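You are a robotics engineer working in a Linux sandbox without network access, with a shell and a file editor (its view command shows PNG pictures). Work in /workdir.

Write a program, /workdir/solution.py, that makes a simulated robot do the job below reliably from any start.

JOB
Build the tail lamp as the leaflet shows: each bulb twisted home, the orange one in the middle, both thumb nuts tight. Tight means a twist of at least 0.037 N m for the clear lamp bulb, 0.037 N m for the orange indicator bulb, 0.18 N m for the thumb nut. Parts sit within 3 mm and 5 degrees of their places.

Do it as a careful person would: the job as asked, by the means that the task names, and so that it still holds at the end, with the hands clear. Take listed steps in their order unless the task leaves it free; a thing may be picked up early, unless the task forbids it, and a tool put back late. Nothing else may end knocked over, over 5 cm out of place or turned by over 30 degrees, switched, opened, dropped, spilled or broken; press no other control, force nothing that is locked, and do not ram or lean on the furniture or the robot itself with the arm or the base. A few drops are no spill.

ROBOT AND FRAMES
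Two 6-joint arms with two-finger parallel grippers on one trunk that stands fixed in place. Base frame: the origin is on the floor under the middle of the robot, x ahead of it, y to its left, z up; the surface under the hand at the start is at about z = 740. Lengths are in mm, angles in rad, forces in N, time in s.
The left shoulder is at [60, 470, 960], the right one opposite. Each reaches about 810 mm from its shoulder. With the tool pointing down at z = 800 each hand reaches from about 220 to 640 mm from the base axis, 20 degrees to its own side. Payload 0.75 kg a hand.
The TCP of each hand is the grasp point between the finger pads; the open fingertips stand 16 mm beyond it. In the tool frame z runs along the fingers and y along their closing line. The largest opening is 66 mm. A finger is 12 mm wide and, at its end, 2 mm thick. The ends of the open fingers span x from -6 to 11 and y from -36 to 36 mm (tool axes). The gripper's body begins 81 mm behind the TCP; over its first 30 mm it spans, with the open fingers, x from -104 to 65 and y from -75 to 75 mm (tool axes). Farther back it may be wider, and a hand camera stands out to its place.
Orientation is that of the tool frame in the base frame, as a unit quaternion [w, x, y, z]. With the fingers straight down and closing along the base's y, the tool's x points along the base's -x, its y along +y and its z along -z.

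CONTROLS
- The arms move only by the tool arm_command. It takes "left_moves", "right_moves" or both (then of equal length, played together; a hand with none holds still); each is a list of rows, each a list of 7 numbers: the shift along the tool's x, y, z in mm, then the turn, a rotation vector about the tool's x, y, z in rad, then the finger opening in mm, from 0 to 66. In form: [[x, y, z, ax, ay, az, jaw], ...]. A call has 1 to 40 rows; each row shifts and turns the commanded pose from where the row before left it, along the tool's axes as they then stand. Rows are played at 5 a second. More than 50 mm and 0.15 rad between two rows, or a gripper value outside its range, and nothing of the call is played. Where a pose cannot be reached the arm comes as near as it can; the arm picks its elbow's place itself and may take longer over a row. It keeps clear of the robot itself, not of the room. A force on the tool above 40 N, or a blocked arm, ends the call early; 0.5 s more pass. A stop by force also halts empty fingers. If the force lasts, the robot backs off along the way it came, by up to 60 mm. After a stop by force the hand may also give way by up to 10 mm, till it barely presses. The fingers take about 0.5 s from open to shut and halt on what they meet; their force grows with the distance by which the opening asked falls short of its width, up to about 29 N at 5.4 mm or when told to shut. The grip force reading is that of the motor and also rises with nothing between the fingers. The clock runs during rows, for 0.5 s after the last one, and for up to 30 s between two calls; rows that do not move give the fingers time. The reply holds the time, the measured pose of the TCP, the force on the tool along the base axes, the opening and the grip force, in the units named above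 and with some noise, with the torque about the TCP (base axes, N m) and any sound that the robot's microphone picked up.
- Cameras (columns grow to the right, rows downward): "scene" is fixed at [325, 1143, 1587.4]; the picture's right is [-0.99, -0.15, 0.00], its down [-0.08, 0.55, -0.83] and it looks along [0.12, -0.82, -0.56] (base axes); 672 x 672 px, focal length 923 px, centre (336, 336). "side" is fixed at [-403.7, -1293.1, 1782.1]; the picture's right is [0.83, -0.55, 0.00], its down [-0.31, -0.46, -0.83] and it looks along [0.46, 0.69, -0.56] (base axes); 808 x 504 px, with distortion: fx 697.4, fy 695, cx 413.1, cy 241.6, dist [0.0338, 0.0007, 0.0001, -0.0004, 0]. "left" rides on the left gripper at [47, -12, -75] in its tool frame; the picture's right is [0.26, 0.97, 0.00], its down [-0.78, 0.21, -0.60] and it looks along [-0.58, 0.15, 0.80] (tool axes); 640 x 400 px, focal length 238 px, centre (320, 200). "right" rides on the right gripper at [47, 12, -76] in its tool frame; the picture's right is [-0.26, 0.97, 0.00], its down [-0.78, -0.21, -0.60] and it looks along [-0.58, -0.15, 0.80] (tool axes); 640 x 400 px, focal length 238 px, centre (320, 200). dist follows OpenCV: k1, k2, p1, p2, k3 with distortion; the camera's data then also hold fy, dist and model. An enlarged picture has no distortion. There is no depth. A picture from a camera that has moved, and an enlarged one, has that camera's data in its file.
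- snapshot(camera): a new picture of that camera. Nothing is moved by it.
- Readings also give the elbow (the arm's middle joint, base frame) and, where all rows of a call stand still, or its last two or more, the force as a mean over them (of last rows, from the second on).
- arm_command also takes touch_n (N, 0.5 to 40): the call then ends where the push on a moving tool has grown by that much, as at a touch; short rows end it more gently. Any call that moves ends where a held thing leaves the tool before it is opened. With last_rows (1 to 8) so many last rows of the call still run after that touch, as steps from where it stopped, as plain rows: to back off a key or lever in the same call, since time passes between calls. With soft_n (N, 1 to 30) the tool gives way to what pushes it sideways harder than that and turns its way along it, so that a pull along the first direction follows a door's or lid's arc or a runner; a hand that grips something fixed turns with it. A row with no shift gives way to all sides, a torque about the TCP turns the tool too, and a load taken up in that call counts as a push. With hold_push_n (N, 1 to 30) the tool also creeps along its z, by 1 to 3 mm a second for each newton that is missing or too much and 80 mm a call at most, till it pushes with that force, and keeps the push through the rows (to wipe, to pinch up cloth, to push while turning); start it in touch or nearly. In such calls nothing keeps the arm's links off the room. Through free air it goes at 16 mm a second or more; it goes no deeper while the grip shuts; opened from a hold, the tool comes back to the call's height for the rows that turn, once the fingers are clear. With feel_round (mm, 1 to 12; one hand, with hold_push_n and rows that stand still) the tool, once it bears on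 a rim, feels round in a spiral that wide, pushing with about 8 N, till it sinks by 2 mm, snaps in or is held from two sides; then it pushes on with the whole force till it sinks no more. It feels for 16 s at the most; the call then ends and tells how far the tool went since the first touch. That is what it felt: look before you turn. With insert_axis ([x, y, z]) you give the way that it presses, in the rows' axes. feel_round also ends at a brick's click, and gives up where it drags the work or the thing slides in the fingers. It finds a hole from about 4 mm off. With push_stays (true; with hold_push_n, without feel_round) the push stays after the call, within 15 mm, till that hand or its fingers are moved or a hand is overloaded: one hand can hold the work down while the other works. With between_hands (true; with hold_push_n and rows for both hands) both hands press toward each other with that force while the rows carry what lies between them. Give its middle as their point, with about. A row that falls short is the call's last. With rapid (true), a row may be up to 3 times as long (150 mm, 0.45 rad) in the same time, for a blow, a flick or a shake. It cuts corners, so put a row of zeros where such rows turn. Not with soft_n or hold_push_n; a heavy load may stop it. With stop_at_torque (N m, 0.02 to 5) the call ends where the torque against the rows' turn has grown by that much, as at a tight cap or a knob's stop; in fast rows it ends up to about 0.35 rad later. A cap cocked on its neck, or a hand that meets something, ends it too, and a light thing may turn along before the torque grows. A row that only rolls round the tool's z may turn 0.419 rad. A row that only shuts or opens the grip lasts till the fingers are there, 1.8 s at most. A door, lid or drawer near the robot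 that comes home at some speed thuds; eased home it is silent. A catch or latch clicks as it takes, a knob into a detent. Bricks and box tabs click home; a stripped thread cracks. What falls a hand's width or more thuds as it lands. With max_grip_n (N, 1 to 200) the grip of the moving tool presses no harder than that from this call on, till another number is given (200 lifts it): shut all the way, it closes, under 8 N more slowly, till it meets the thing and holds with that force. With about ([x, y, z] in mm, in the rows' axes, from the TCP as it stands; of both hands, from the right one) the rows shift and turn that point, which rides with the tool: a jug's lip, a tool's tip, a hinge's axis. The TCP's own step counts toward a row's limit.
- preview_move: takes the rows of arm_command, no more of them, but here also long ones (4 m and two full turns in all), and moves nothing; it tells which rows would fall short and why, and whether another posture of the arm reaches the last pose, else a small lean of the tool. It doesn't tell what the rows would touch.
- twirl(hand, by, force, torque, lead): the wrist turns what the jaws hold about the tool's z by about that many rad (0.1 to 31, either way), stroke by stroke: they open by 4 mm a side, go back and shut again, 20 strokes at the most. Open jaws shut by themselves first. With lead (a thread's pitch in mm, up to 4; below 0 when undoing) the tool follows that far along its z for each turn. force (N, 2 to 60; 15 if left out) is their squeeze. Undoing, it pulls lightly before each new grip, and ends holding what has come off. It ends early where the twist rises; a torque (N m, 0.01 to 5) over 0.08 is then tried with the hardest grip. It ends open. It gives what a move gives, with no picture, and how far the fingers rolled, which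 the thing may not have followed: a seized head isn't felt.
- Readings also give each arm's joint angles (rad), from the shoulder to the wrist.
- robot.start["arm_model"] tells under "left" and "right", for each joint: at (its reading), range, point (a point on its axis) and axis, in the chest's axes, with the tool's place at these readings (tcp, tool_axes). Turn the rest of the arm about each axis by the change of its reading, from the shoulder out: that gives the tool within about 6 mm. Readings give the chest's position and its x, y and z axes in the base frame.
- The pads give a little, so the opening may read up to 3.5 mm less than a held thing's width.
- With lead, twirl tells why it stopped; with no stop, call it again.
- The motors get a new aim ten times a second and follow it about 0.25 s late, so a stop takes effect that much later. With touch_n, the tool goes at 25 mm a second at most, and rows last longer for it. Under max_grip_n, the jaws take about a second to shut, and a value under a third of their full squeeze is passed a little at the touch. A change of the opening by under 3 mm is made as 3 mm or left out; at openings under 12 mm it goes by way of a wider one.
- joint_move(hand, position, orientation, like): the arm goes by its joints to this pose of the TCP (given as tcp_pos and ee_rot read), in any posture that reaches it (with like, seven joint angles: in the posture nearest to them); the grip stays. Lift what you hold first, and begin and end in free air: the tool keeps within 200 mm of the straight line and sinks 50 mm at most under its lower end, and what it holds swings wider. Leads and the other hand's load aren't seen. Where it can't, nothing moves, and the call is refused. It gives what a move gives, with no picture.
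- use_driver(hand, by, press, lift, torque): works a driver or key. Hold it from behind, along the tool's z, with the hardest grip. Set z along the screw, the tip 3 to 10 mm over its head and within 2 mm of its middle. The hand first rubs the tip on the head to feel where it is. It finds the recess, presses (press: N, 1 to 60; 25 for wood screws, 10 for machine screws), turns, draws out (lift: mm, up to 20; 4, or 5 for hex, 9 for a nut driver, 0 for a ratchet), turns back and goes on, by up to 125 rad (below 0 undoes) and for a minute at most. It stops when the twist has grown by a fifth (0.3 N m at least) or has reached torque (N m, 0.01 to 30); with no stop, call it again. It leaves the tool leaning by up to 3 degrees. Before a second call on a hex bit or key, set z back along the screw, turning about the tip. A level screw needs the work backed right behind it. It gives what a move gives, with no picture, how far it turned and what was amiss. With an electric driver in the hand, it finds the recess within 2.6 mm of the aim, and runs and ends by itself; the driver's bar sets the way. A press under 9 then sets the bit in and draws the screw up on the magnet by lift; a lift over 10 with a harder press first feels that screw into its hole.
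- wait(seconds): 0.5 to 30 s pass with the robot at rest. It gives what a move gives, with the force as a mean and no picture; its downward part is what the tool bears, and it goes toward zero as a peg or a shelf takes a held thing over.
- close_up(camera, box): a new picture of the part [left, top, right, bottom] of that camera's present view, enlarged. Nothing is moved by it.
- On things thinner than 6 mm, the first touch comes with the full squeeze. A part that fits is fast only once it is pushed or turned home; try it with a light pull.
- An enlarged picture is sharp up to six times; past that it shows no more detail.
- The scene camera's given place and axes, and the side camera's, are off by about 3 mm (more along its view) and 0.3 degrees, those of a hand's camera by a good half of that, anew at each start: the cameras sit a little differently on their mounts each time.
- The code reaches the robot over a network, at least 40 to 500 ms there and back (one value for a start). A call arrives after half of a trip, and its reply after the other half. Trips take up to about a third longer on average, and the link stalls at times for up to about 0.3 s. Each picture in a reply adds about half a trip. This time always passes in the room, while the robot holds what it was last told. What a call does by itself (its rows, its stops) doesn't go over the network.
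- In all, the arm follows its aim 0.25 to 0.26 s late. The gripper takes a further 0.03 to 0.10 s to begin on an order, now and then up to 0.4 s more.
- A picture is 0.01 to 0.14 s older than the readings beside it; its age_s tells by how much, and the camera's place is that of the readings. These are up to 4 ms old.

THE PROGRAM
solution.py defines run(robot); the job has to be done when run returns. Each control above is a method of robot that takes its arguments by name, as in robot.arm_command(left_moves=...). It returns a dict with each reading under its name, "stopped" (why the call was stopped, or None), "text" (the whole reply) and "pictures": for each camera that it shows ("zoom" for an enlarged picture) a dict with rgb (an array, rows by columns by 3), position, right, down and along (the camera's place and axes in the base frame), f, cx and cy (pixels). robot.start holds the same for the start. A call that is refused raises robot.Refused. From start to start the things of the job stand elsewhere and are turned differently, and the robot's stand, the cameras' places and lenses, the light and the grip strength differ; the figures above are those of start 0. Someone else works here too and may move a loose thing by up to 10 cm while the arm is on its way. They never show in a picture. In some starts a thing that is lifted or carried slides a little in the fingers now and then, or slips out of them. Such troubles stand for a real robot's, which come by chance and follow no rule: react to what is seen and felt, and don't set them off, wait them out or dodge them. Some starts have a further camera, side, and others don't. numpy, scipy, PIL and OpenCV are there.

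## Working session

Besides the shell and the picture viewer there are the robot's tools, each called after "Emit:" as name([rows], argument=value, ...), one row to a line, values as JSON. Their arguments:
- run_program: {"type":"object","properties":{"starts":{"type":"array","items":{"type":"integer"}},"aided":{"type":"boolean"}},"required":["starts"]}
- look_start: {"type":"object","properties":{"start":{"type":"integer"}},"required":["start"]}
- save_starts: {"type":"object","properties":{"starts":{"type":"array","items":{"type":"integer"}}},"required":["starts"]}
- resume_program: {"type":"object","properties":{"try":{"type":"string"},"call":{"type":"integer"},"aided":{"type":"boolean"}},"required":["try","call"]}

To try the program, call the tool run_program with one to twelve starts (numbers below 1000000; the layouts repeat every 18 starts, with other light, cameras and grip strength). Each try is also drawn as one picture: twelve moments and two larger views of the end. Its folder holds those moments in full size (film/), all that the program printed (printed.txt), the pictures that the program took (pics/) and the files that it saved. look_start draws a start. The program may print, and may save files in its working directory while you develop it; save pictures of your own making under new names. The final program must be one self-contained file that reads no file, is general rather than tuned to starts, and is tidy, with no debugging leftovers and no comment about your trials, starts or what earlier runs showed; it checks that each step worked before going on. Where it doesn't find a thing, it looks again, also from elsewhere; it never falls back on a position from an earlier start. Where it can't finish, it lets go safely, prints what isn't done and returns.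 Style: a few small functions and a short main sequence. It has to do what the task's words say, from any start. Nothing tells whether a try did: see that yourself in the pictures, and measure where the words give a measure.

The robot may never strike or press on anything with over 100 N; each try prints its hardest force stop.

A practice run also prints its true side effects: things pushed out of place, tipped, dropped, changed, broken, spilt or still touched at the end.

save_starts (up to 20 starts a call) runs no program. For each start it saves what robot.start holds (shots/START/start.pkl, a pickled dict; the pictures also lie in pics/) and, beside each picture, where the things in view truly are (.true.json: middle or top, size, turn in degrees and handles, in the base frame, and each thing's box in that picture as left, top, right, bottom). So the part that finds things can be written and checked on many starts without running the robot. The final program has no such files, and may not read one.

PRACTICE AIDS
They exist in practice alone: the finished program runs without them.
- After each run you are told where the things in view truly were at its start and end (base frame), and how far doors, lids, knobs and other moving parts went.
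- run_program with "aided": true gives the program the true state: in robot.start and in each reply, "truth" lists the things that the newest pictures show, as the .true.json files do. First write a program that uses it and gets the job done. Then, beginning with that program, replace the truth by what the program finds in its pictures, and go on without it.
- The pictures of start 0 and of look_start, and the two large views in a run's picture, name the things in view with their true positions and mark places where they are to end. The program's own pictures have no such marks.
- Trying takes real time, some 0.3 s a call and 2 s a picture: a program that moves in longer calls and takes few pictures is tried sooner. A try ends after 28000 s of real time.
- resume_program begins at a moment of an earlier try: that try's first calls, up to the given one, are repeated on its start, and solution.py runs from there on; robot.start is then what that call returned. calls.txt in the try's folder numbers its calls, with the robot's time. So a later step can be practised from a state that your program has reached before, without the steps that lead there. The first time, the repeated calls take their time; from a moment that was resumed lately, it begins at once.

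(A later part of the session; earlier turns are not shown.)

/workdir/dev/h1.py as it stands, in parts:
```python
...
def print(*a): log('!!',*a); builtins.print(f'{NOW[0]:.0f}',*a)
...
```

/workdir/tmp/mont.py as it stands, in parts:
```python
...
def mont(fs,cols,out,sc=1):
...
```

Emit:
run_program(starts=[757688,342511,682715,137720,362112,342316,702357,666380,718110,345538,203425,335806], aided=false)

```text
start 757688: the program ran to its end; ended at 3147 s after 1363 calls; force stops 0; side effects: none; picture: runs/059_start757688/film.png
truly, at the start (base frame, mm): lamp housing middle [429.0, 125.0, 763.0], turned -90.0 degrees; red lens middle [499.0, 376.0, 762.0], turned 7.0 degrees; orange lens middle [413.0, 375.0, 762.0], turned -180.0 degrees; clear lens middle [642.0, 273.0, 762.0], turned -165.0 degrees; lamp bezel middle [622.0, 56.0, 744.0], turned -86.0 degrees; clear lamp bulb middle [321.0, 113.0, 751.0], turned -87.0 degrees; orange indicator bulb middle [330.0, -256.0, 751.0], turned -61.0 degrees; clear lamp bulb middle [527.0, 223.0, 751.0], turned 89.0 degrees; thumb nut middle [302.0, -163.0, 748.0], turned -85.0 degrees; thumb nut middle [528.0, 45.0, 748.0], turned 17.0 degrees; bulb block middle [450.0, -140.0, 748.0], turned -90.0 degrees
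truly, at the end (base frame, mm): lamp housing middle [429.0, 126.0, 763.0], turned -93.0 degrees; red lens middle [432.0, 185.0, 778.0], turned -3.0 degrees; orange lens middle [428.0, 118.0, 778.0], turned -93.0 degrees; clear lens middle [424.0, 49.0, 778.0], turned 87.0 degrees; lamp bezel middle [428.0, 117.0, 766.0], turned -93.0 degrees; clear lamp bulb middle [424.0, 50.0, 770.0], turned 43.0 degrees; orange indicator bulb middle [428.0, 117.0, 770.0], turned 82.0 degrees; clear lamp bulb middle [432.0, 185.0, 770.0], turned 129.0 degrees; thumb nut middle [420.0, -17.0, 779.0], turned 69.0 degrees; thumb nut middle [436.0, 252.0, 779.0], turned -95.0 degrees
mount the orange bulb: the orange bulb does not go into its socket

start 342511: the program ran to its end; ended at 2444 s after 1222 calls; force stops 0; side effects: none; picture: runs/059_start342511/film.png
truly, at the start (base frame, mm): lamp housing middle [317.0, -62.0, 763.0], turned 76.0 degrees; red lens middle [240.0, 305.0, 762.0], turned 71.0 degrees; orange lens middle [271.0, 207.0, 762.0], turned 20.0 degrees; clear lens middle [473.0, 317.0, 762.0], turned -11.0 degrees; lamp bezel middle [479.0, -130.0, 744.0], turned -94.0 degrees; clear lamp bulb middle [585.0, -114.0, 751.0], turned 39.0 degrees; orange indicator bulb middle [275.0, -263.0, 751.0], turned 42.0 degrees; clear lamp bulb middle [268.0, -521.0, 751.0], turned -93.0 degrees; thumb nut middle [236.0, -392.0, 748.0], turned 141.0 degrees; thumb nut middle [240.0, -335.0, 748.0], turned -50.0 degrees; bulb block middle [350.0, -340.0, 748.0], turned -90.0 degrees; leaflet middle [752.0, -32.0, 873.0], turned -100.0 degrees
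truly, at the end (base frame, mm): lamp housing middle [309.0, -54.0, 763.0], turned 71.0 degrees; red lens middle [290.0, -110.0, 778.0], turned 162.0 degrees; orange lens middle [312.0, -46.0, 778.0], turned 161.0 degrees; clear lens middle [333.0, 19.0, 778.0], turned -19.0 degrees; lamp bezel middle [312.0, -46.0, 766.0], turned -109.0 degrees; clear lamp bulb middle [333.0, 18.0, 770.0], turned -129.0 degrees; orange indicator bulb middle [312.0, -46.0, 770.0], turned 62.0 degrees; clear lamp bulb middle [290.0, -111.0, 770.0], turned -4.0 degrees; thumb nut middle [269.0, -174.0, 779.0], turned 79.0 degrees; thumb nut middle [355.0, 82.0, 779.0], turned 130.0 degrees; bulb block middle [350.0, -340.0, 748.0], turned -90.0 degrees

start 682715: the program ran to its end; ended at 2692 s after 1310 calls; force stops 0; side effects: none; picture: runs/059_start682715/film.png
truly, at the start (base frame, mm): lamp housing middle [458.0, -41.0, 763.0], turned -93.0 degrees; red lens middle [641.0, 141.0, 762.0], turned -64.0 degrees; orange lens middle [437.0, 190.0, 762.0], turned 4.0 degrees; clear lens middle [527.0, 350.0, 762.0], turned 75.0 degrees; lamp bezel middle [615.0, -82.0, 744.0], turned 96.0 degrees; clear lamp bulb middle [314.0, -85.0, 751.0], turned 123.0 degrees; orange indicator bulb middle [657.0, -311.0, 751.0], turned 2.0 degrees; clear lamp bulb middle [444.0, -234.0, 751.0], turned 139.0 degrees; thumb nut middle [299.0, -170.0, 748.0], turned -88.0 degrees; thumb nut middle [347.0, -286.0, 748.0], turned 153.0 degrees; bulb block middle [450.0, -340.0, 748.0], turned -90.0 degrees
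truly, at the end (base frame, mm): lamp housing middle [451.0, -41.0, 763.0], turned -90.0 degrees; red lens middle [451.0, 19.0, 778.0], turned -90.0 degrees; orange lens middle [451.0, -49.0, 778.0], turned 0.0 degrees; clear lens middle [451.0, -117.0, 778.0], turned 0.0 degrees; lamp bezel middle [451.0, -50.0, 766.0], turned 90.0 degrees; clear lamp bulb middle [451.0, 19.0, 770.0], turned 67.0 degrees; orange indicator bulb middle [451.0, -49.0, 770.0], turned 112.0 degrees; clear lamp bulb middle [452.0, -117.0, 770.0], turned 69.0 degrees; thumb nut middle [451.0, 86.0, 779.0], turned 69.0 degrees; thumb nut middle [452.0, -184.0, 779.0], turned 37.0 degrees; bulb block middle [450.0, -340.0, 748.0], turned -90.0 degrees

start 137720: the program ran to its end; ended at 2138 s after 1131 calls; force stops 0; side effects: none; picture: runs/059_start137720/film.png
truly, at the start (base frame, mm): lamp housing middle [400.0, 109.0, 763.0], turned -90.0 degrees; red lens middle [557.0, 322.0, 762.0], turned 85.0 degrees; orange lens middle [283.0, 342.0, 762.0], turned -113.0 degrees; clear lens middle [466.0, 426.0, 762.0], turned -12.0 degrees; lamp bezel middle [546.0, 70.0, 744.0], turned -95.0 degrees; clear lamp bulb middle [409.0, -345.0, 751.0], turned -176.0 degrees; orange indicator bulb middle [314.0, -364.0, 751.0], turned -139.0 degrees; clear lamp bulb middle [521.0, -235.0, 751.0], turned 39.0 degrees; thumb nut middle [287.0, 144.0, 748.0], turned -137.0 degrees; thumb nut middle [277.0, -239.0, 748.0], turned 60.0 degrees; bulb block middle [400.0, -190.0, 748.0], turned -90.0 degrees; leaflet middle [792.0, 146.0, 873.0], turned -108.0 degrees
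truly, at the end (base frame, mm): lamp housing middle [390.0, 101.0, 763.0], turned -90.0 degrees; red lens middle [389.0, 161.0, 778.0], turned -90.0 degrees; orange lens middle [389.0, 93.0, 778.0], turned -180.0 degrees; clear lens middle [390.0, 25.0, 778.0], turned 0.0 degrees; lamp bezel middle [389.0, 93.0, 766.0], turned -90.0 degrees; clear lamp bulb middle [390.0, 25.0, 770.0], turned 100.0 degrees; orange indicator bulb middle [390.0, 93.0, 770.0], turned 161.0 degrees; clear lamp bulb middle [390.0, 161.0, 770.0], turned 146.0 degrees; thumb nut middle [389.0, 228.0, 779.0], turned -127.0 degrees; thumb nut middle [390.0, -42.0, 779.0], turned 161.0 degrees

start 362112: the program ran to its end; ended at 2629 s after 1226 calls; force stops 0; side effects: none; picture: runs/059_start362112/film.png
truly, at the start (base frame, mm): lamp housing middle [450.0, 59.0, 763.0], turned -90.0 degrees; red lens middle [327.0, 176.0, 762.0], turned -98.0 degrees; orange lens middle [312.0, 267.0, 762.0], turned 167.0 degrees; clear lens middle [436.0, 373.0, 762.0], turned 20.0 degrees; lamp bezel middle [563.0, 224.0, 744.0], turned 82.0 degrees; clear lamp bulb middle [347.0, 24.0, 751.0], turned 59.0 degrees; orange indicator bulb middle [377.0, -170.0, 751.0], turned -67.0 degrees; clear lamp bulb middle [580.0, -398.0, 751.0], turned 54.0 degrees; thumb nut middle [607.0, -235.0, 748.0], turned -138.0 degrees; thumb nut middle [521.0, -140.0, 748.0], turned -150.0 degrees; bulb block middle [450.0, -240.0, 748.0], turned -90.0 degrees
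truly, at the end (base frame, mm): lamp housing middle [434.0, 60.0, 763.0], turned -89.0 degrees; red lens middle [433.0, 119.0, 778.0], turned 1.0 degrees; orange lens middle [435.0, 51.0, 778.0], turned -90.0 degrees; clear lens middle [436.0, -17.0, 778.0], turned -179.0 degrees; lamp bezel middle [434.0, 51.0, 766.0], turned 91.0 degrees; clear lamp bulb middle [434.0, 119.0, 770.0], turned 154.0 degrees; orange indicator bulb middle [435.0, 51.0, 770.0], turned 81.0 degrees; clear lamp bulb middle [435.0, -17.0, 770.0], turned 54.0 degrees; thumb nut middle [436.0, -84.0, 779.0], turned -163.0 degrees; thumb nut middle [433.0, 186.0, 779.0], turned 45.0 degrees
mount the nut: the fingers closed to 0.6 mm on what should be the nut

start 342316: the program ran to its end; ended at 2458 s after 1180 calls; force stops 0; side effects: none; picture: runs/059_start342316/film.png
truly, at the start (base frame, mm): lamp housing middle [409.0, 12.0, 763.0], turned -96.0 degrees; red lens middle [354.0, 449.0, 762.0], turned -112.0 degrees; orange lens middle [272.0, 101.0, 762.0], turned 84.0 degrees; clear lens middle [399.0, 303.0, 762.0], turned 180.0 degrees; lamp bezel middle [549.0, 190.0, 744.0], turned 91.0 degrees; clear lamp bulb middle [552.0, -198.0, 751.0], turned -138.0 degrees; orange indicator bulb middle [494.0, -142.0, 751.0], turned -125.0 degrees; clear lamp bulb middle [308.0, -406.0, 751.0], turned 108.0 degrees; thumb nut middle [282.0, -41.0, 748.0], turned 138.0 degrees; thumb nut middle [551.0, -39.0, 748.0], turned -149.0 degrees; bulb block middle [400.0, -290.0, 748.0], turned -90.0 degrees
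truly, at the end (base frame, mm): lamp housing middle [408.0, 13.0, 763.0], turned -100.0 degrees; red lens middle [419.0, 71.0, 778.0], turned -9.0 degrees; orange lens middle [407.0, 4.0, 778.0], turned 170.0 degrees; clear lens middle [395.0, -63.0, 778.0], turned -10.0 degrees; lamp bezel middle [407.0, 5.0, 766.0], turned 80.0 degrees; clear lamp bulb middle [419.0, 72.0, 770.0], turned 175.0 degrees; orange indicator bulb middle [407.0, 5.0, 770.0], turned 97.0 degrees; clear lamp bulb middle [395.0, -62.0, 770.0], turned -105.0 degrees; thumb nut middle [383.0, -128.0, 779.0], turned -113.0 degrees; thumb nut middle [431.0, 137.0, 779.0], turned 131.0 degrees; bulb block middle [400.0, -290.0, 748.0], turned -90.0 degrees

start 702357: the program ran to its end; ended at 2732 s after 1270 calls; force stops 0; side effects: none; picture: runs/059_start702357/film.png
truly, at the start (base frame, mm): lamp housing middle [359.0, 22.0, 763.0], turned 72.0 degrees; red lens middle [314.0, 295.0, 762.0], turned -73.0 degrees; orange lens middle [380.0, 393.0, 762.0], turned 80.0 degrees; clear lens middle [523.0, 265.0, 762.0], turned 24.0 degrees; lamp bezel middle [526.0, 10.0, 744.0], turned -89.0 degrees; clear lamp bulb middle [334.0, -243.0, 751.0], turned -19.0 degrees; orange indicator bulb middle [460.0, -351.0, 751.0], turned -30.0 degrees; clear lamp bulb middle [258.0, -398.0, 751.0], turned 174.0 degrees; thumb nut middle [263.0, -303.0, 748.0], turned 49.0 degrees; thumb nut middle [588.0, -307.0, 748.0], turned 93.0 degrees; bulb block middle [440.0, -257.0, 748.0], turned -95.0 degrees; leaflet middle [702.0, -12.0, 873.0], turned -91.0 degrees
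truly, at the end (base frame, mm): lamp housing middle [352.0, 26.0, 763.0], turned 65.0 degrees; red lens middle [327.0, -28.0, 778.0], turned 65.0 degrees; orange lens middle [356.0, 34.0, 778.0], turned 155.0 degrees; clear lens middle [384.0, 96.0, 778.0], turned -25.0 degrees; lamp bezel middle [355.0, 34.0, 766.0], turned -115.0 degrees; clear lamp bulb middle [384.0, 96.0, 770.0], turned 126.0 degrees; orange indicator bulb middle [356.0, 34.0, 770.0], turned 113.0 degrees; clear lamp bulb middle [328.0, -28.0, 770.0], turned 74.0 degrees; thumb nut middle [300.0, -89.0, 779.0], turned -31.0 degrees; thumb nut middle [412.0, 157.0, 779.0], turned 172.0 degrees; bulb block middle [437.0, -256.0, 748.0], turned -97.0 degrees
mount the clear lens: the clear lens does not sit in its place

start 666380: the program ran to its end; ended at 2496 s after 1342 calls; force stops 0; side effects: none; picture: runs/059_start666380/film.png
truly, at the start (base frame, mm): lamp housing middle [400.0, 109.0, 763.0], turned -90.0 degrees; red lens middle [557.0, 322.0, 762.0], turned 85.0 degrees; orange lens middle [283.0, 342.0, 762.0], turned -113.0 degrees; clear lens middle [466.0, 426.0, 762.0], turned -12.0 degrees; lamp bezel middle [546.0, 70.0, 744.0], turned -95.0 degrees; clear lamp bulb middle [409.0, -345.0, 751.0], turned -176.0 degrees; orange indicator bulb middle [314.0, -364.0, 751.0], turned -139.0 degrees; clear lamp bulb middle [521.0, -235.0, 751.0], turned 39.0 degrees; thumb nut middle [287.0, 144.0, 748.0], turned -137.0 degrees; thumb nut middle [277.0, -239.0, 748.0], turned 60.0 degrees; bulb block middle [400.0, -190.0, 748.0], turned -90.0 degrees
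truly, at the end (base frame, mm): lamp housing middle [398.0, 115.0, 763.0], turned -92.0 degrees; red lens middle [401.0, 174.0, 778.0], turned -92.0 degrees; orange lens middle [398.0, 106.0, 778.0], turned 177.0 degrees; clear lens middle [395.0, 38.0, 778.0], turned -3.0 degrees; lamp bezel middle [398.0, 106.0, 766.0], turned -92.0 degrees; clear lamp bulb middle [395.0, 38.0, 770.0], turned 173.0 degrees; orange indicator bulb middle [398.0, 106.0, 770.0], turned 92.0 degrees; clear lamp bulb middle [401.0, 174.0, 770.0], turned 129.0 degrees; thumb nut middle [404.0, 241.0, 779.0], turned -125.0 degrees; thumb nut middle [392.0, -28.0, 779.0], turned -5.0 degrees

start 718110: the program ran to its end; ended at 2390 s after 1302 calls; force stops 0; side effects: none; picture: runs/059_start718110/film.png
truly, at the start (base frame, mm): lamp housing middle [505.0, 3.0, 763.0], turned -87.0 degrees; red lens middle [448.0, 239.0, 762.0], turned -97.0 degrees; orange lens middle [442.0, 395.0, 762.0], turned -88.0 degrees; clear lens middle [382.0, 74.0, 762.0], turned 47.0 degrees; lamp bezel middle [665.0, -129.0, 744.0], turned -92.0 degrees; clear lamp bulb middle [393.0, -409.0, 751.0], turned 45.0 degrees; orange indicator bulb middle [639.0, -368.0, 751.0], turned 174.0 degrees; clear lamp bulb middle [418.0, -257.0, 751.0], turned -84.0 degrees; thumb nut middle [362.0, -151.0, 748.0], turned -166.0 degrees; thumb nut middle [377.0, -499.0, 748.0], turned 7.0 degrees; bulb block middle [500.0, -340.0, 748.0], turned -90.0 degrees
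truly, at the end (base frame, mm): lamp housing middle [514.0, 10.0, 763.0], turned -91.0 degrees; red lens middle [515.0, 70.0, 778.0], turned 89.0 degrees; orange lens middle [514.0, 2.0, 778.0], turned 89.0 degrees; clear lens middle [512.0, -66.0, 778.0], turned 89.0 degrees; lamp bezel middle [514.0, 2.0, 766.0], turned -91.0 degrees; clear lamp bulb middle [512.0, -66.0, 770.0], turned 133.0 degrees; orange indicator bulb middle [514.0, 2.0, 770.0], turned 63.0 degrees; clear lamp bulb middle [516.0, 70.0, 770.0], turned 137.0 degrees; thumb nut middle [517.0, 137.0, 779.0], turned 150.0 degrees; thumb nut middle [511.0, -133.0, 779.0], turned 128.0 degrees; bulb block middle [500.0, -340.0, 748.0], turned -90.0 degrees
mount the nut: the nut slipped out of the fingers

start 345538: the program ran to its end; ended at 2454 s after 1303 calls; force stops 0; side effects: none; picture: runs/059_start345538/film.png
truly, at the start (base frame, mm): lamp housing middle [409.0, 12.0, 763.0], turned -96.0 degrees; red lens middle [354.0, 449.0, 762.0], turned -112.0 degrees; orange lens middle [272.0, 101.0, 762.0], turned 84.0 degrees; clear lens middle [399.0, 303.0, 762.0], turned 180.0 degrees; lamp bezel middle [549.0, 190.0, 744.0], turned 91.0 degrees; clear lamp bulb middle [552.0, -198.0, 751.0], turned -138.0 degrees; orange indicator bulb middle [494.0, -142.0, 751.0], turned -125.0 degrees; clear lamp bulb middle [308.0, -406.0, 751.0], turned 108.0 degrees; thumb nut middle [282.0, -41.0, 748.0], turned 138.0 degrees; thumb nut middle [551.0, -39.0, 748.0], turned -149.0 degrees; bulb block middle [400.0, -290.0, 748.0], turned -90.0 degrees
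truly, at the end (base frame, mm): lamp housing middle [394.0, 11.0, 763.0], turned -92.0 degrees; red lens middle [396.0, 70.0, 778.0], turned -2.0 degrees; orange lens middle [394.0, 2.0, 778.0], turned 178.0 degrees; clear lens middle [391.0, -66.0, 778.0], turned -2.0 degrees; lamp bezel middle [394.0, 2.0, 766.0], turned 88.0 degrees; clear lamp bulb middle [396.0, 71.0, 770.0], turned 48.0 degrees; orange indicator bulb middle [393.0, 3.0, 770.0], turned -164.0 degrees; clear lamp bulb middle [390.0, -65.0, 770.0], turned -108.0 degrees; thumb nut middle [388.0, -132.0, 779.0], turned 111.0 degrees; thumb nut middle [399.0, 137.0, 779.0], turned -117.0 degrees; bulb block middle [400.0, -290.0, 748.0], turned -90.0 degrees
mount the bezel: the bezel has shifted in the fingers, and may have touched the lenses

start 203425: the program ran to its end; ended at 2447 s after 1194 calls; force stops 0; side effects: none; picture: runs/059_start203425/film.png
truly, at the start (base frame, mm): lamp housing middle [317.0, -62.0, 763.0], turned 76.0 degrees; red lens middle [241.0, 305.0, 762.0], turned 71.0 degrees; orange lens middle [271.0, 207.0, 762.0], turned 20.0 degrees; clear lens middle [473.0, 317.0, 762.0], turned -11.0 degrees; lamp bezel middle [479.0, -130.0, 744.0], turned -94.0 degrees; clear lamp bulb middle [585.0, -114.0, 751.0], turned 39.0 degrees; orange indicator bulb middle [275.0, -263.0, 751.0], turned 42.0 degrees; clear lamp bulb middle [268.0, -521.0, 751.0], turned -93.0 degrees; thumb nut middle [236.0, -392.0, 748.0], turned 141.0 degrees; thumb nut middle [240.0, -335.0, 748.0], turned -50.0 degrees; bulb block middle [350.0, -340.0, 748.0], turned -90.0 degrees; leaflet middle [752.0, -32.0, 873.0], turned -100.0 degrees
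truly, at the end (base frame, mm): lamp housing middle [310.0, -53.0, 763.0], turned 74.0 degrees; red lens middle [293.0, -111.0, 778.0], turned 163.0 degrees; orange lens middle [312.0, -45.0, 778.0], turned 164.0 degrees; clear lens middle [331.0, 20.0, 778.0], turned -16.0 degrees; lamp bezel middle [312.0, -45.0, 766.0], turned -107.0 degrees; clear lamp bulb middle [332.0, 20.0, 770.0], turned -105.0 degrees; orange indicator bulb middle [312.0, -45.0, 770.0], turned 96.0 degrees; clear lamp bulb middle [293.0, -111.0, 770.0], turned 35.0 degrees; thumb nut middle [274.0, -175.0, 779.0], turned 107.0 degrees; thumb nut middle [351.0, 84.0, 779.0], turned 143.0 degrees; bulb block middle [350.0, -340.0, 748.0], turned -90.0 degrees

start 335806: the program ran to its end; ended at 2316 s after 1164 calls; force stops 0; side effects: none; picture: runs/059_start335806/film.png
truly, at the start (base frame, mm): lamp housing middle [301.0, -32.0, 763.0], turned 116.0 degrees; red lens middle [369.0, 195.0, 762.0], turned -87.0 degrees; orange lens middle [259.0, 254.0, 762.0], turned 160.0 degrees; clear lens middle [478.0, 168.0, 762.0], turned -150.0 degrees; lamp bezel middle [513.0, -82.0, 744.0], turned -88.0 degrees; clear lamp bulb middle [436.0, -405.0, 751.0], turned -106.0 degrees; orange indicator bulb middle [252.0, -261.0, 751.0], turned 122.0 degrees; clear lamp bulb middle [411.0, -279.0, 751.0], turned -72.0 degrees; thumb nut middle [240.0, -541.0, 748.0], turned 80.0 degrees; thumb nut middle [287.0, -365.0, 748.0], turned 89.0 degrees; bulb block middle [350.0, -390.0, 748.0], turned -90.0 degrees; leaflet middle [733.0, 20.0, 873.0], turned -91.0 degrees
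truly, at the end (base frame, mm): lamp housing middle [303.0, -29.0, 763.0], turned 108.0 degrees; red lens middle [323.0, -86.0, 778.0], turned -71.0 degrees; orange lens middle [301.0, -21.0, 778.0], turned 108.0 degrees; clear lens middle [279.0, 43.0, 778.0], turned 109.0 degrees; lamp bezel middle [301.0, -21.0, 766.0], turned -72.0 degrees; clear lamp bulb middle [322.0, -85.0, 770.0], turned 55.0 degrees; orange indicator bulb middle [301.0, -21.0, 770.0], turned -102.0 degrees; clear lamp bulb middle [279.0, 44.0, 770.0], turned -147.0 degrees; thumb nut middle [343.0, -149.0, 779.0], turned 38.0 degrees; thumb nut middle [258.0, 107.0, 779.0], turned -39.0 degrees; bulb block middle [350.0, -390.0, 748.0], turned -90.0 degrees
```

```bash
cd /workdir; md5sum solution.py; ls runs/059_start757688 runs/059_start757688/film; for r in runs/059_*; do echo "== $r"; cat $r/printed.txt; done; grep -il -E "thud|crack" runs/059_*/*.txt; head -5 runs/059_start757688/calls.txt | cut -c1-250
```

```text
d9561dedc314054162a23deb2d0b20ed  solution.py
runs/059_start757688:
calls.txt
film
film.png
pics
printed.txt
solution.py

runs/059_start757688/film:
00_0s.png
01_59s.png
02_156s.png
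03_244s.png
04_505s.png
05_770s.png
06_1061s.png
07_1310s.png
08_1790s.png
09_2202s.png
10_2855s.png
11_3147s.png
== runs/059_start137720
== runs/059_start203425
== runs/059_start335806
== runs/059_start342316
== runs/059_start342511
== runs/059_start345538
mount the bezel: the bezel has shifted in the fingers, and may have touched the lenses
== runs/059_start362112
mount the nut: the fingers closed to 0.6 mm on what should be the nut
== runs/059_start666380
== runs/059_start682715
== runs/059_start702357
mount the clear lens: the clear lens does not sit in its place
== runs/059_start718110
mount the nut: the nut slipped out of the fingers
== runs/059_start757688
mount the orange bulb: the orange bulb does not go into its socket
1 6.6 s arm_command
2 14.0 s arm_command
3 14.5 s close_up
4 16.6 s close_up
5 26.6 s arm_command
```

View /workdir/runs/059_start757688/film.png

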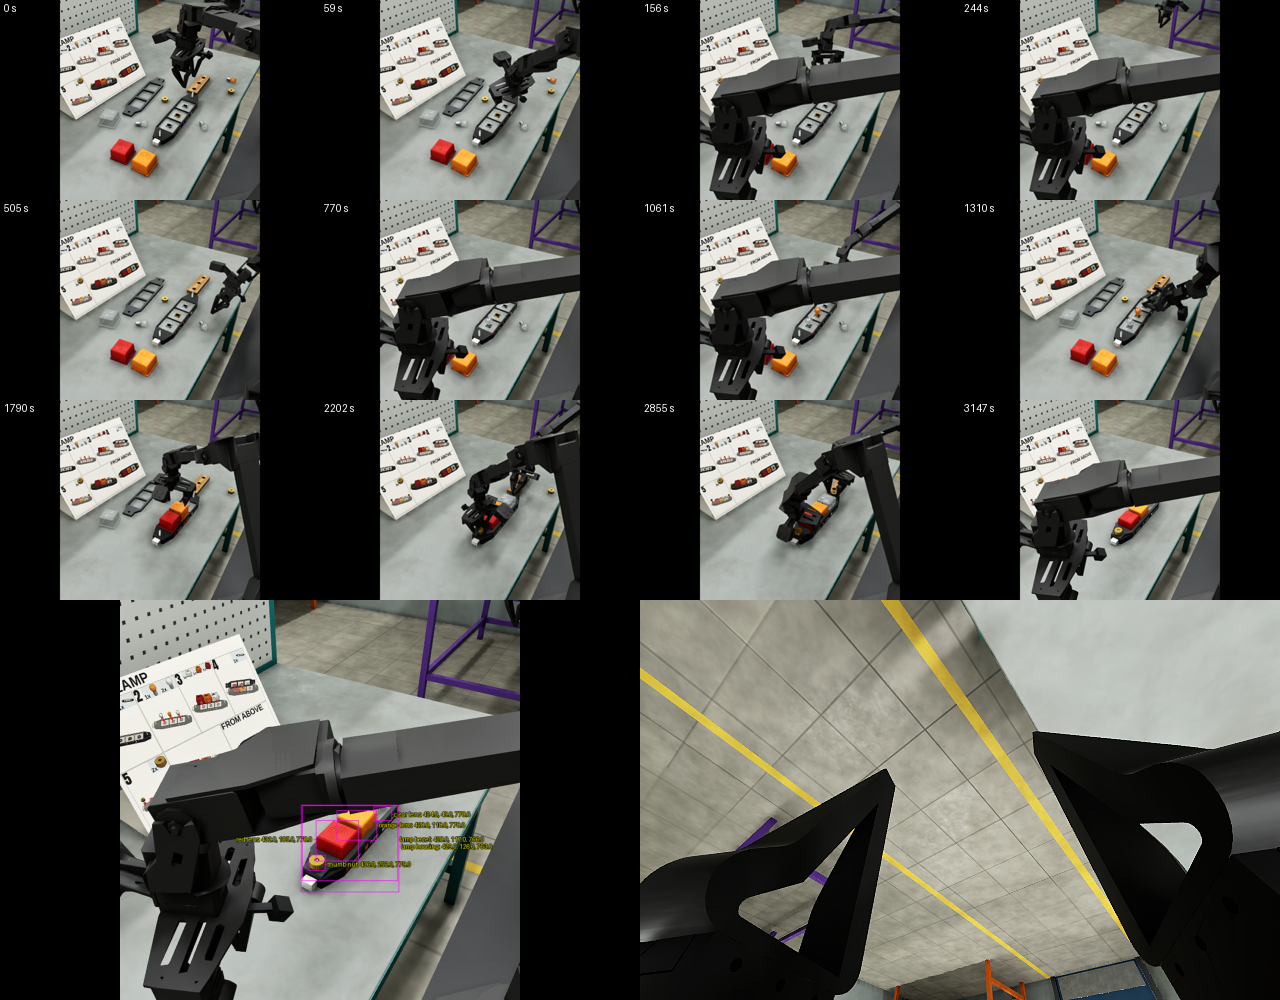

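```bash
cd /workdir/tmp; cat > end059.py <<'E'
import numpy as np
# housing, red, orange, clear, bezel, bulb, orange bulb, bulb, nut, nut : x y z yaw (true, at the end)
D={757688:"429 126 763 -93;432 185 778 -3;428 118 778 -93;424 49 778 87;428 117 766 -93;424 50 770 0;428 117 770 0;432 185 770 0;420 -17 779 0;436 252 779 0",
342511:"309 -54 763 71;290 -110 778 162;312 -46 778 161;333 19 778 -19;312 -46 766 -109;333 18 770 0;312 -46 770 0;290 -111 770 0;269 -174 779 0;355 82 779 0",
682715:"451 -41 763 -90;451 19 778 -90;451 -49 778 0;451 -117 778 0;451 -50 766 90;451 19 770 0;451 -49 770 0;452 -117 770 0;451 86 779 0;452 -184 779 0",
137720:"390 101 763 -90;389 161 778 -90;389 93 778 -180;390 25 778 0;389 93 766 -90;390 25 770 0;390 93 770 0;390 161 770 0;389 228 779 0;390 -42 779 0",
362112:"434 60 763 -89;433 119 778 1;435 51 778 -90;436 -17 778 -179;434 51 766 91;434 119 770 0;435 51 770 0;435 -17 770 0;436 -84 779 0;433 186 779 0",
342316:"408 13 763 -100;419 71 778 -9;407 4 778 170;395 -63 778 -10;407 5 766 80;419 72 770 0;407 5 770 0;395 -62 770 0;383 -128 779 0;431 137 779 0",
702357:"352 26 763 65;327 -28 778 65;356 34 778 155;384 96 778 -25;355 34 766 -115;384 96 770 0;356 34 770 0;328 -28 770 0;300 -89 779 0;412 157 779 0",
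666380:"398 115 763 -92;401 174 778 -92;398 106 778 177;395 38 778 -3;398 106 766 -92;395 38 770 0;398 106 770 0;401 174 770 0;404 241 779 0;392 -28 779 0",
718110:"514 10 763 -91;515 70 778 89;514 2 778 89;512 -66 778 89;514 2 766 -91;512 -66 770 0;514 2 770 0;516 70 770 0;517 137 779 0;511 -133 779 0",
345538:"394 11 763 -92;396 70 778 -2;394 2 778 178;391 -66 778 -2;394 2 766 88;396 71 770 0;393 3 770 0;390 -65 770 0;388 -132 779 0;399 137 779 0",
203425:"310 -53 763 74;293 -111 778 163;312 -45 778 164;331 20 778 -16;312 -45 766 -107;332 20 770 0;312 -45 770 0;293 -111 770 0;274 -175 779 0;351 84 779 0",
335806:"303 -29 763 108;323 -86 778 -71;301 -21 778 108;279 43 778 109;301 -21 766 -72;322 -85 770 0;301 -21 770 0;279 44 770 0;343 -149 779 0;258 107 779 0"}
for s,t in D.items():
    A=np.array([r.split() for r in t.split(';')],float); a=np.radians(A[0,3]); u=np.array([np.cos(a),np.sin(a)])
    c=A[0,:2]+8.5*u   # the housing's box includes the plug at its -x end
    want=[-67.8,0,67.8,0,None,0,None,None,None]; off=[]
    for k,(r,w) in enumerate(zip(A[1:],want)):
        if w is None: w=np.sign((r[:2]-c)@u)*(67.8 if k<7 else 135)
        off.append(np.linalg.norm(r[:2]-c-w*u))
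    ang=[abs((y-A[0,3]+45)%90-45) for y in A[1:5,3]]
    print(s,'worst offset %.1f mm'%max(off),'worst turn %.0f deg'%max(ang),'heights',A[1:,2].astype(int))
E
python3 end059.py; ls ../runs/059_start757688/pics | tail -12; cat mont.py
```

```text
757688 worst offset 1.5 mm worst turn 0 deg heights [778 778 778 766 770 770 770 779 779]
342511 worst offset 1.2 mm worst turn 1 deg heights [778 778 778 766 770 770 770 779 779]
682715 worst offset 1.1 mm worst turn 0 deg heights [778 778 778 766 770 770 770 779 779]
137720 worst offset 1.2 mm worst turn 0 deg heights [778 778 778 766 770 770 770 779 779]
362112 worst offset 1.3 mm worst turn 1 deg heights [778 778 778 766 770 770 770 779 779]
342316 worst offset 1.2 mm worst turn 1 deg heights [778 778 778 766 770 770 770 779 779]
702357 worst offset 1.5 mm worst turn 0 deg heights [778 778 778 766 770 770 770 779 779]
666380 worst offset 1.6 mm worst turn 1 deg heights [778 778 778 766 770 770 770 779 779]
718110 worst offset 1.2 mm worst turn 0 deg heights [778 778 778 766 770 770 770 779 779]
345538 worst offset 1.4 mm worst turn 0 deg heights [778 778 778 766 770 770 770 779 779]
203425 worst offset 1.7 mm worst turn 1 deg heights [778 778 778 766 770 770 770 779 779]
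335806 worst offset 1.8 mm worst turn 1 deg heights [778 778 778 766 770 770 770 779 779]
968_zoom.json
968_zoom.png
984_left.json
984_left.png
985_zoom.json
985_zoom.png
987_left.json
987_left.png
988_zoom.json
988_zoom.png
996_zoom.json
996_zoom.png
import cv2,numpy as np,sys
def mont(fs,cols,out,sc=1):
    ims=[cv2.imread(f) if isinstance(f,str) else f for f in fs]
    ims=[cv2.resize(i,None,fx=sc,fy=sc,interpolation=cv2.INTER_AREA) for i in ims]
    ims=[cv2.cvtColor(i,cv2.COLOR_GRAY2BGR) if i.ndim==2 else i for i in ims]
    h=max(i.shape[0] for i in ims);w=max(i.shape[1] for i in ims)
    rows=(len(ims)+cols-1)//cols
    M=np.zeros((rows*h,cols*w,3),np.uint8)
    for k,i in enumerate(ims): M[k//cols*h:k//cols*h+i.shape[0],k%cols*w:k%cols*w+i.shape[1]]=i
    cv2.imwrite(out,M)
if __name__=='__main__':
    mont(sys.argv[4:],int(sys.argv[2]),sys.argv[1],float(sys.argv[3]))
```

```bash
cd /workdir/tmp; python3 - <<'E'
import glob,os,cv2
from mont import mont
ims=[]
for r in sorted(glob.glob('../runs/059_*')):
    fs=[f for f in glob.glob(r+'/pics/*.png') if 'left' in f or 'right' in f]
    fs.sort(key=lambda f:int(os.path.basename(f).split('_')[0]))
    im=cv2.imread(fs[-1]); cv2.putText(im,r[-6:]+' '+os.path.basename(fs[-1]),(4,24),0,.8,(0,0,255),2); ims.append(im)
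mont(ims,3,'end059.png',0.8)
E
cmp ../solution.py ../runs/059_start335806/solution.py && echo same; tail -3 ../runs/059_start335806/calls.txt
```

```text
same
1162 2305.4 s close_up
1163 2314.4 s arm_command
1164 2315.4 s arm_command
```

View /workdir/tmp/end059.png

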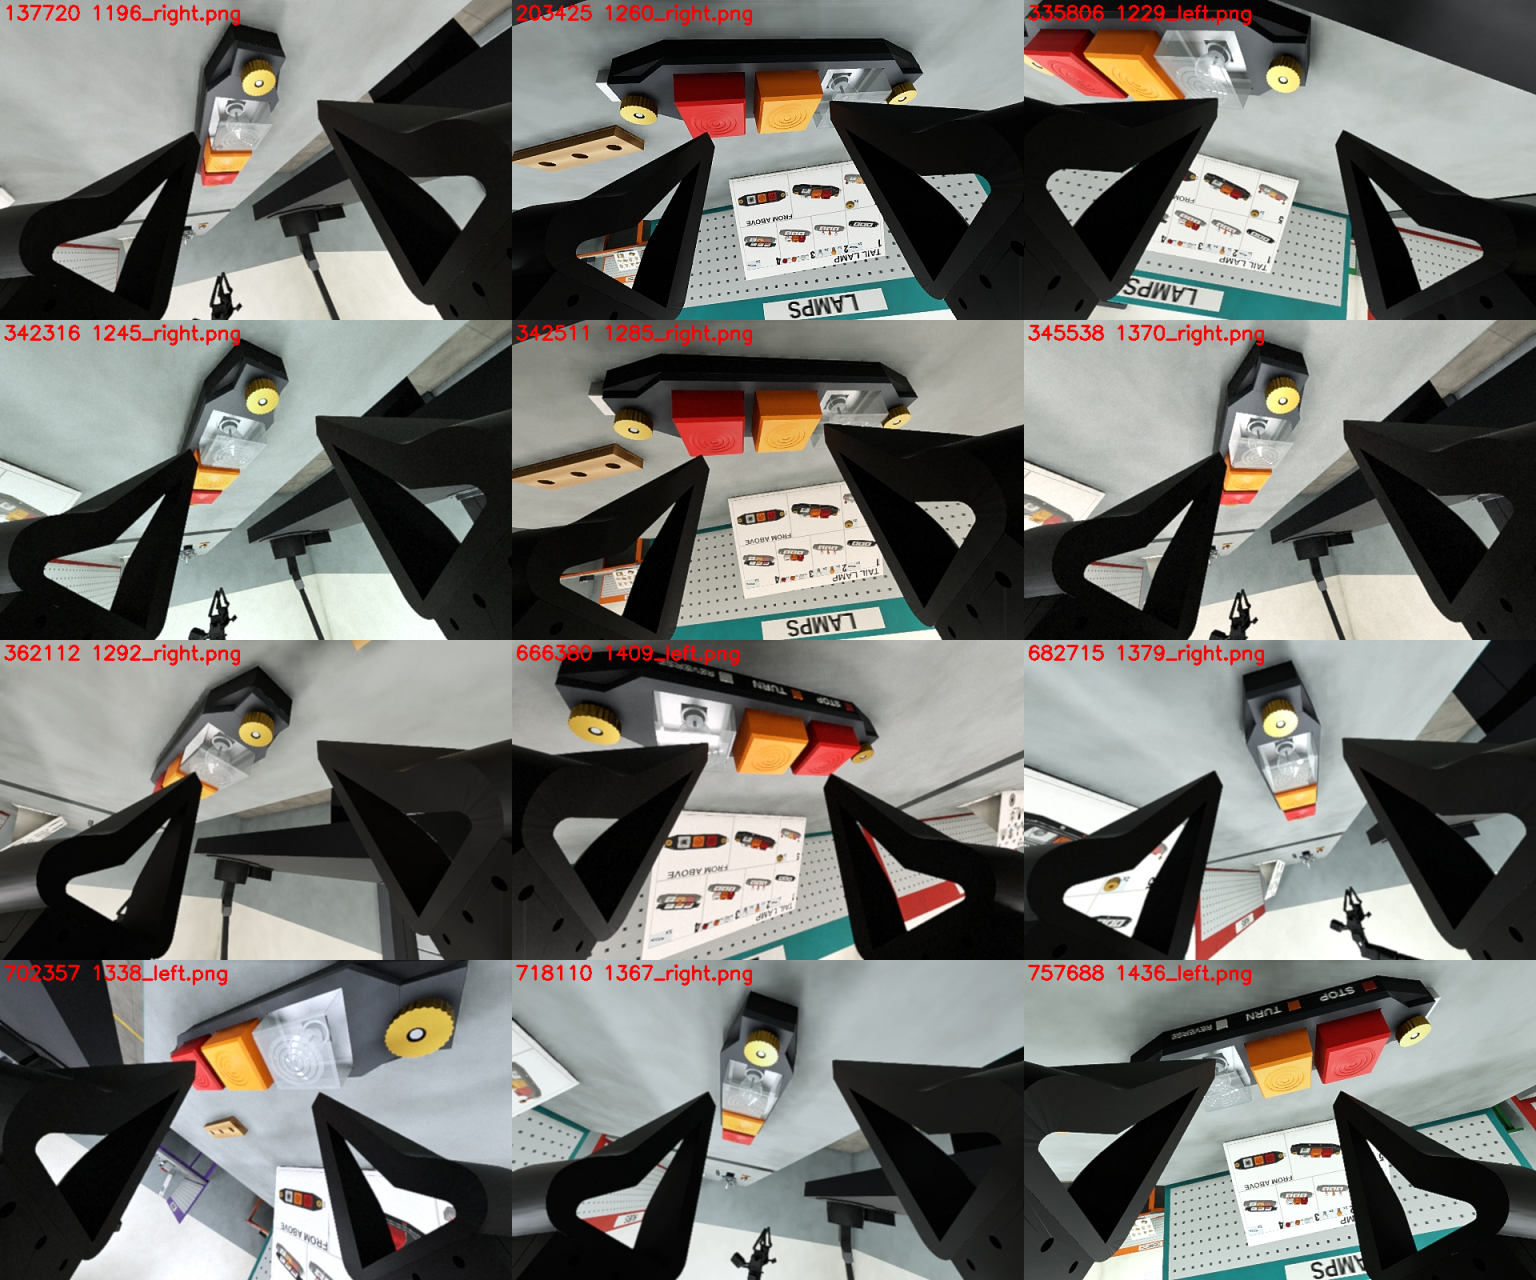

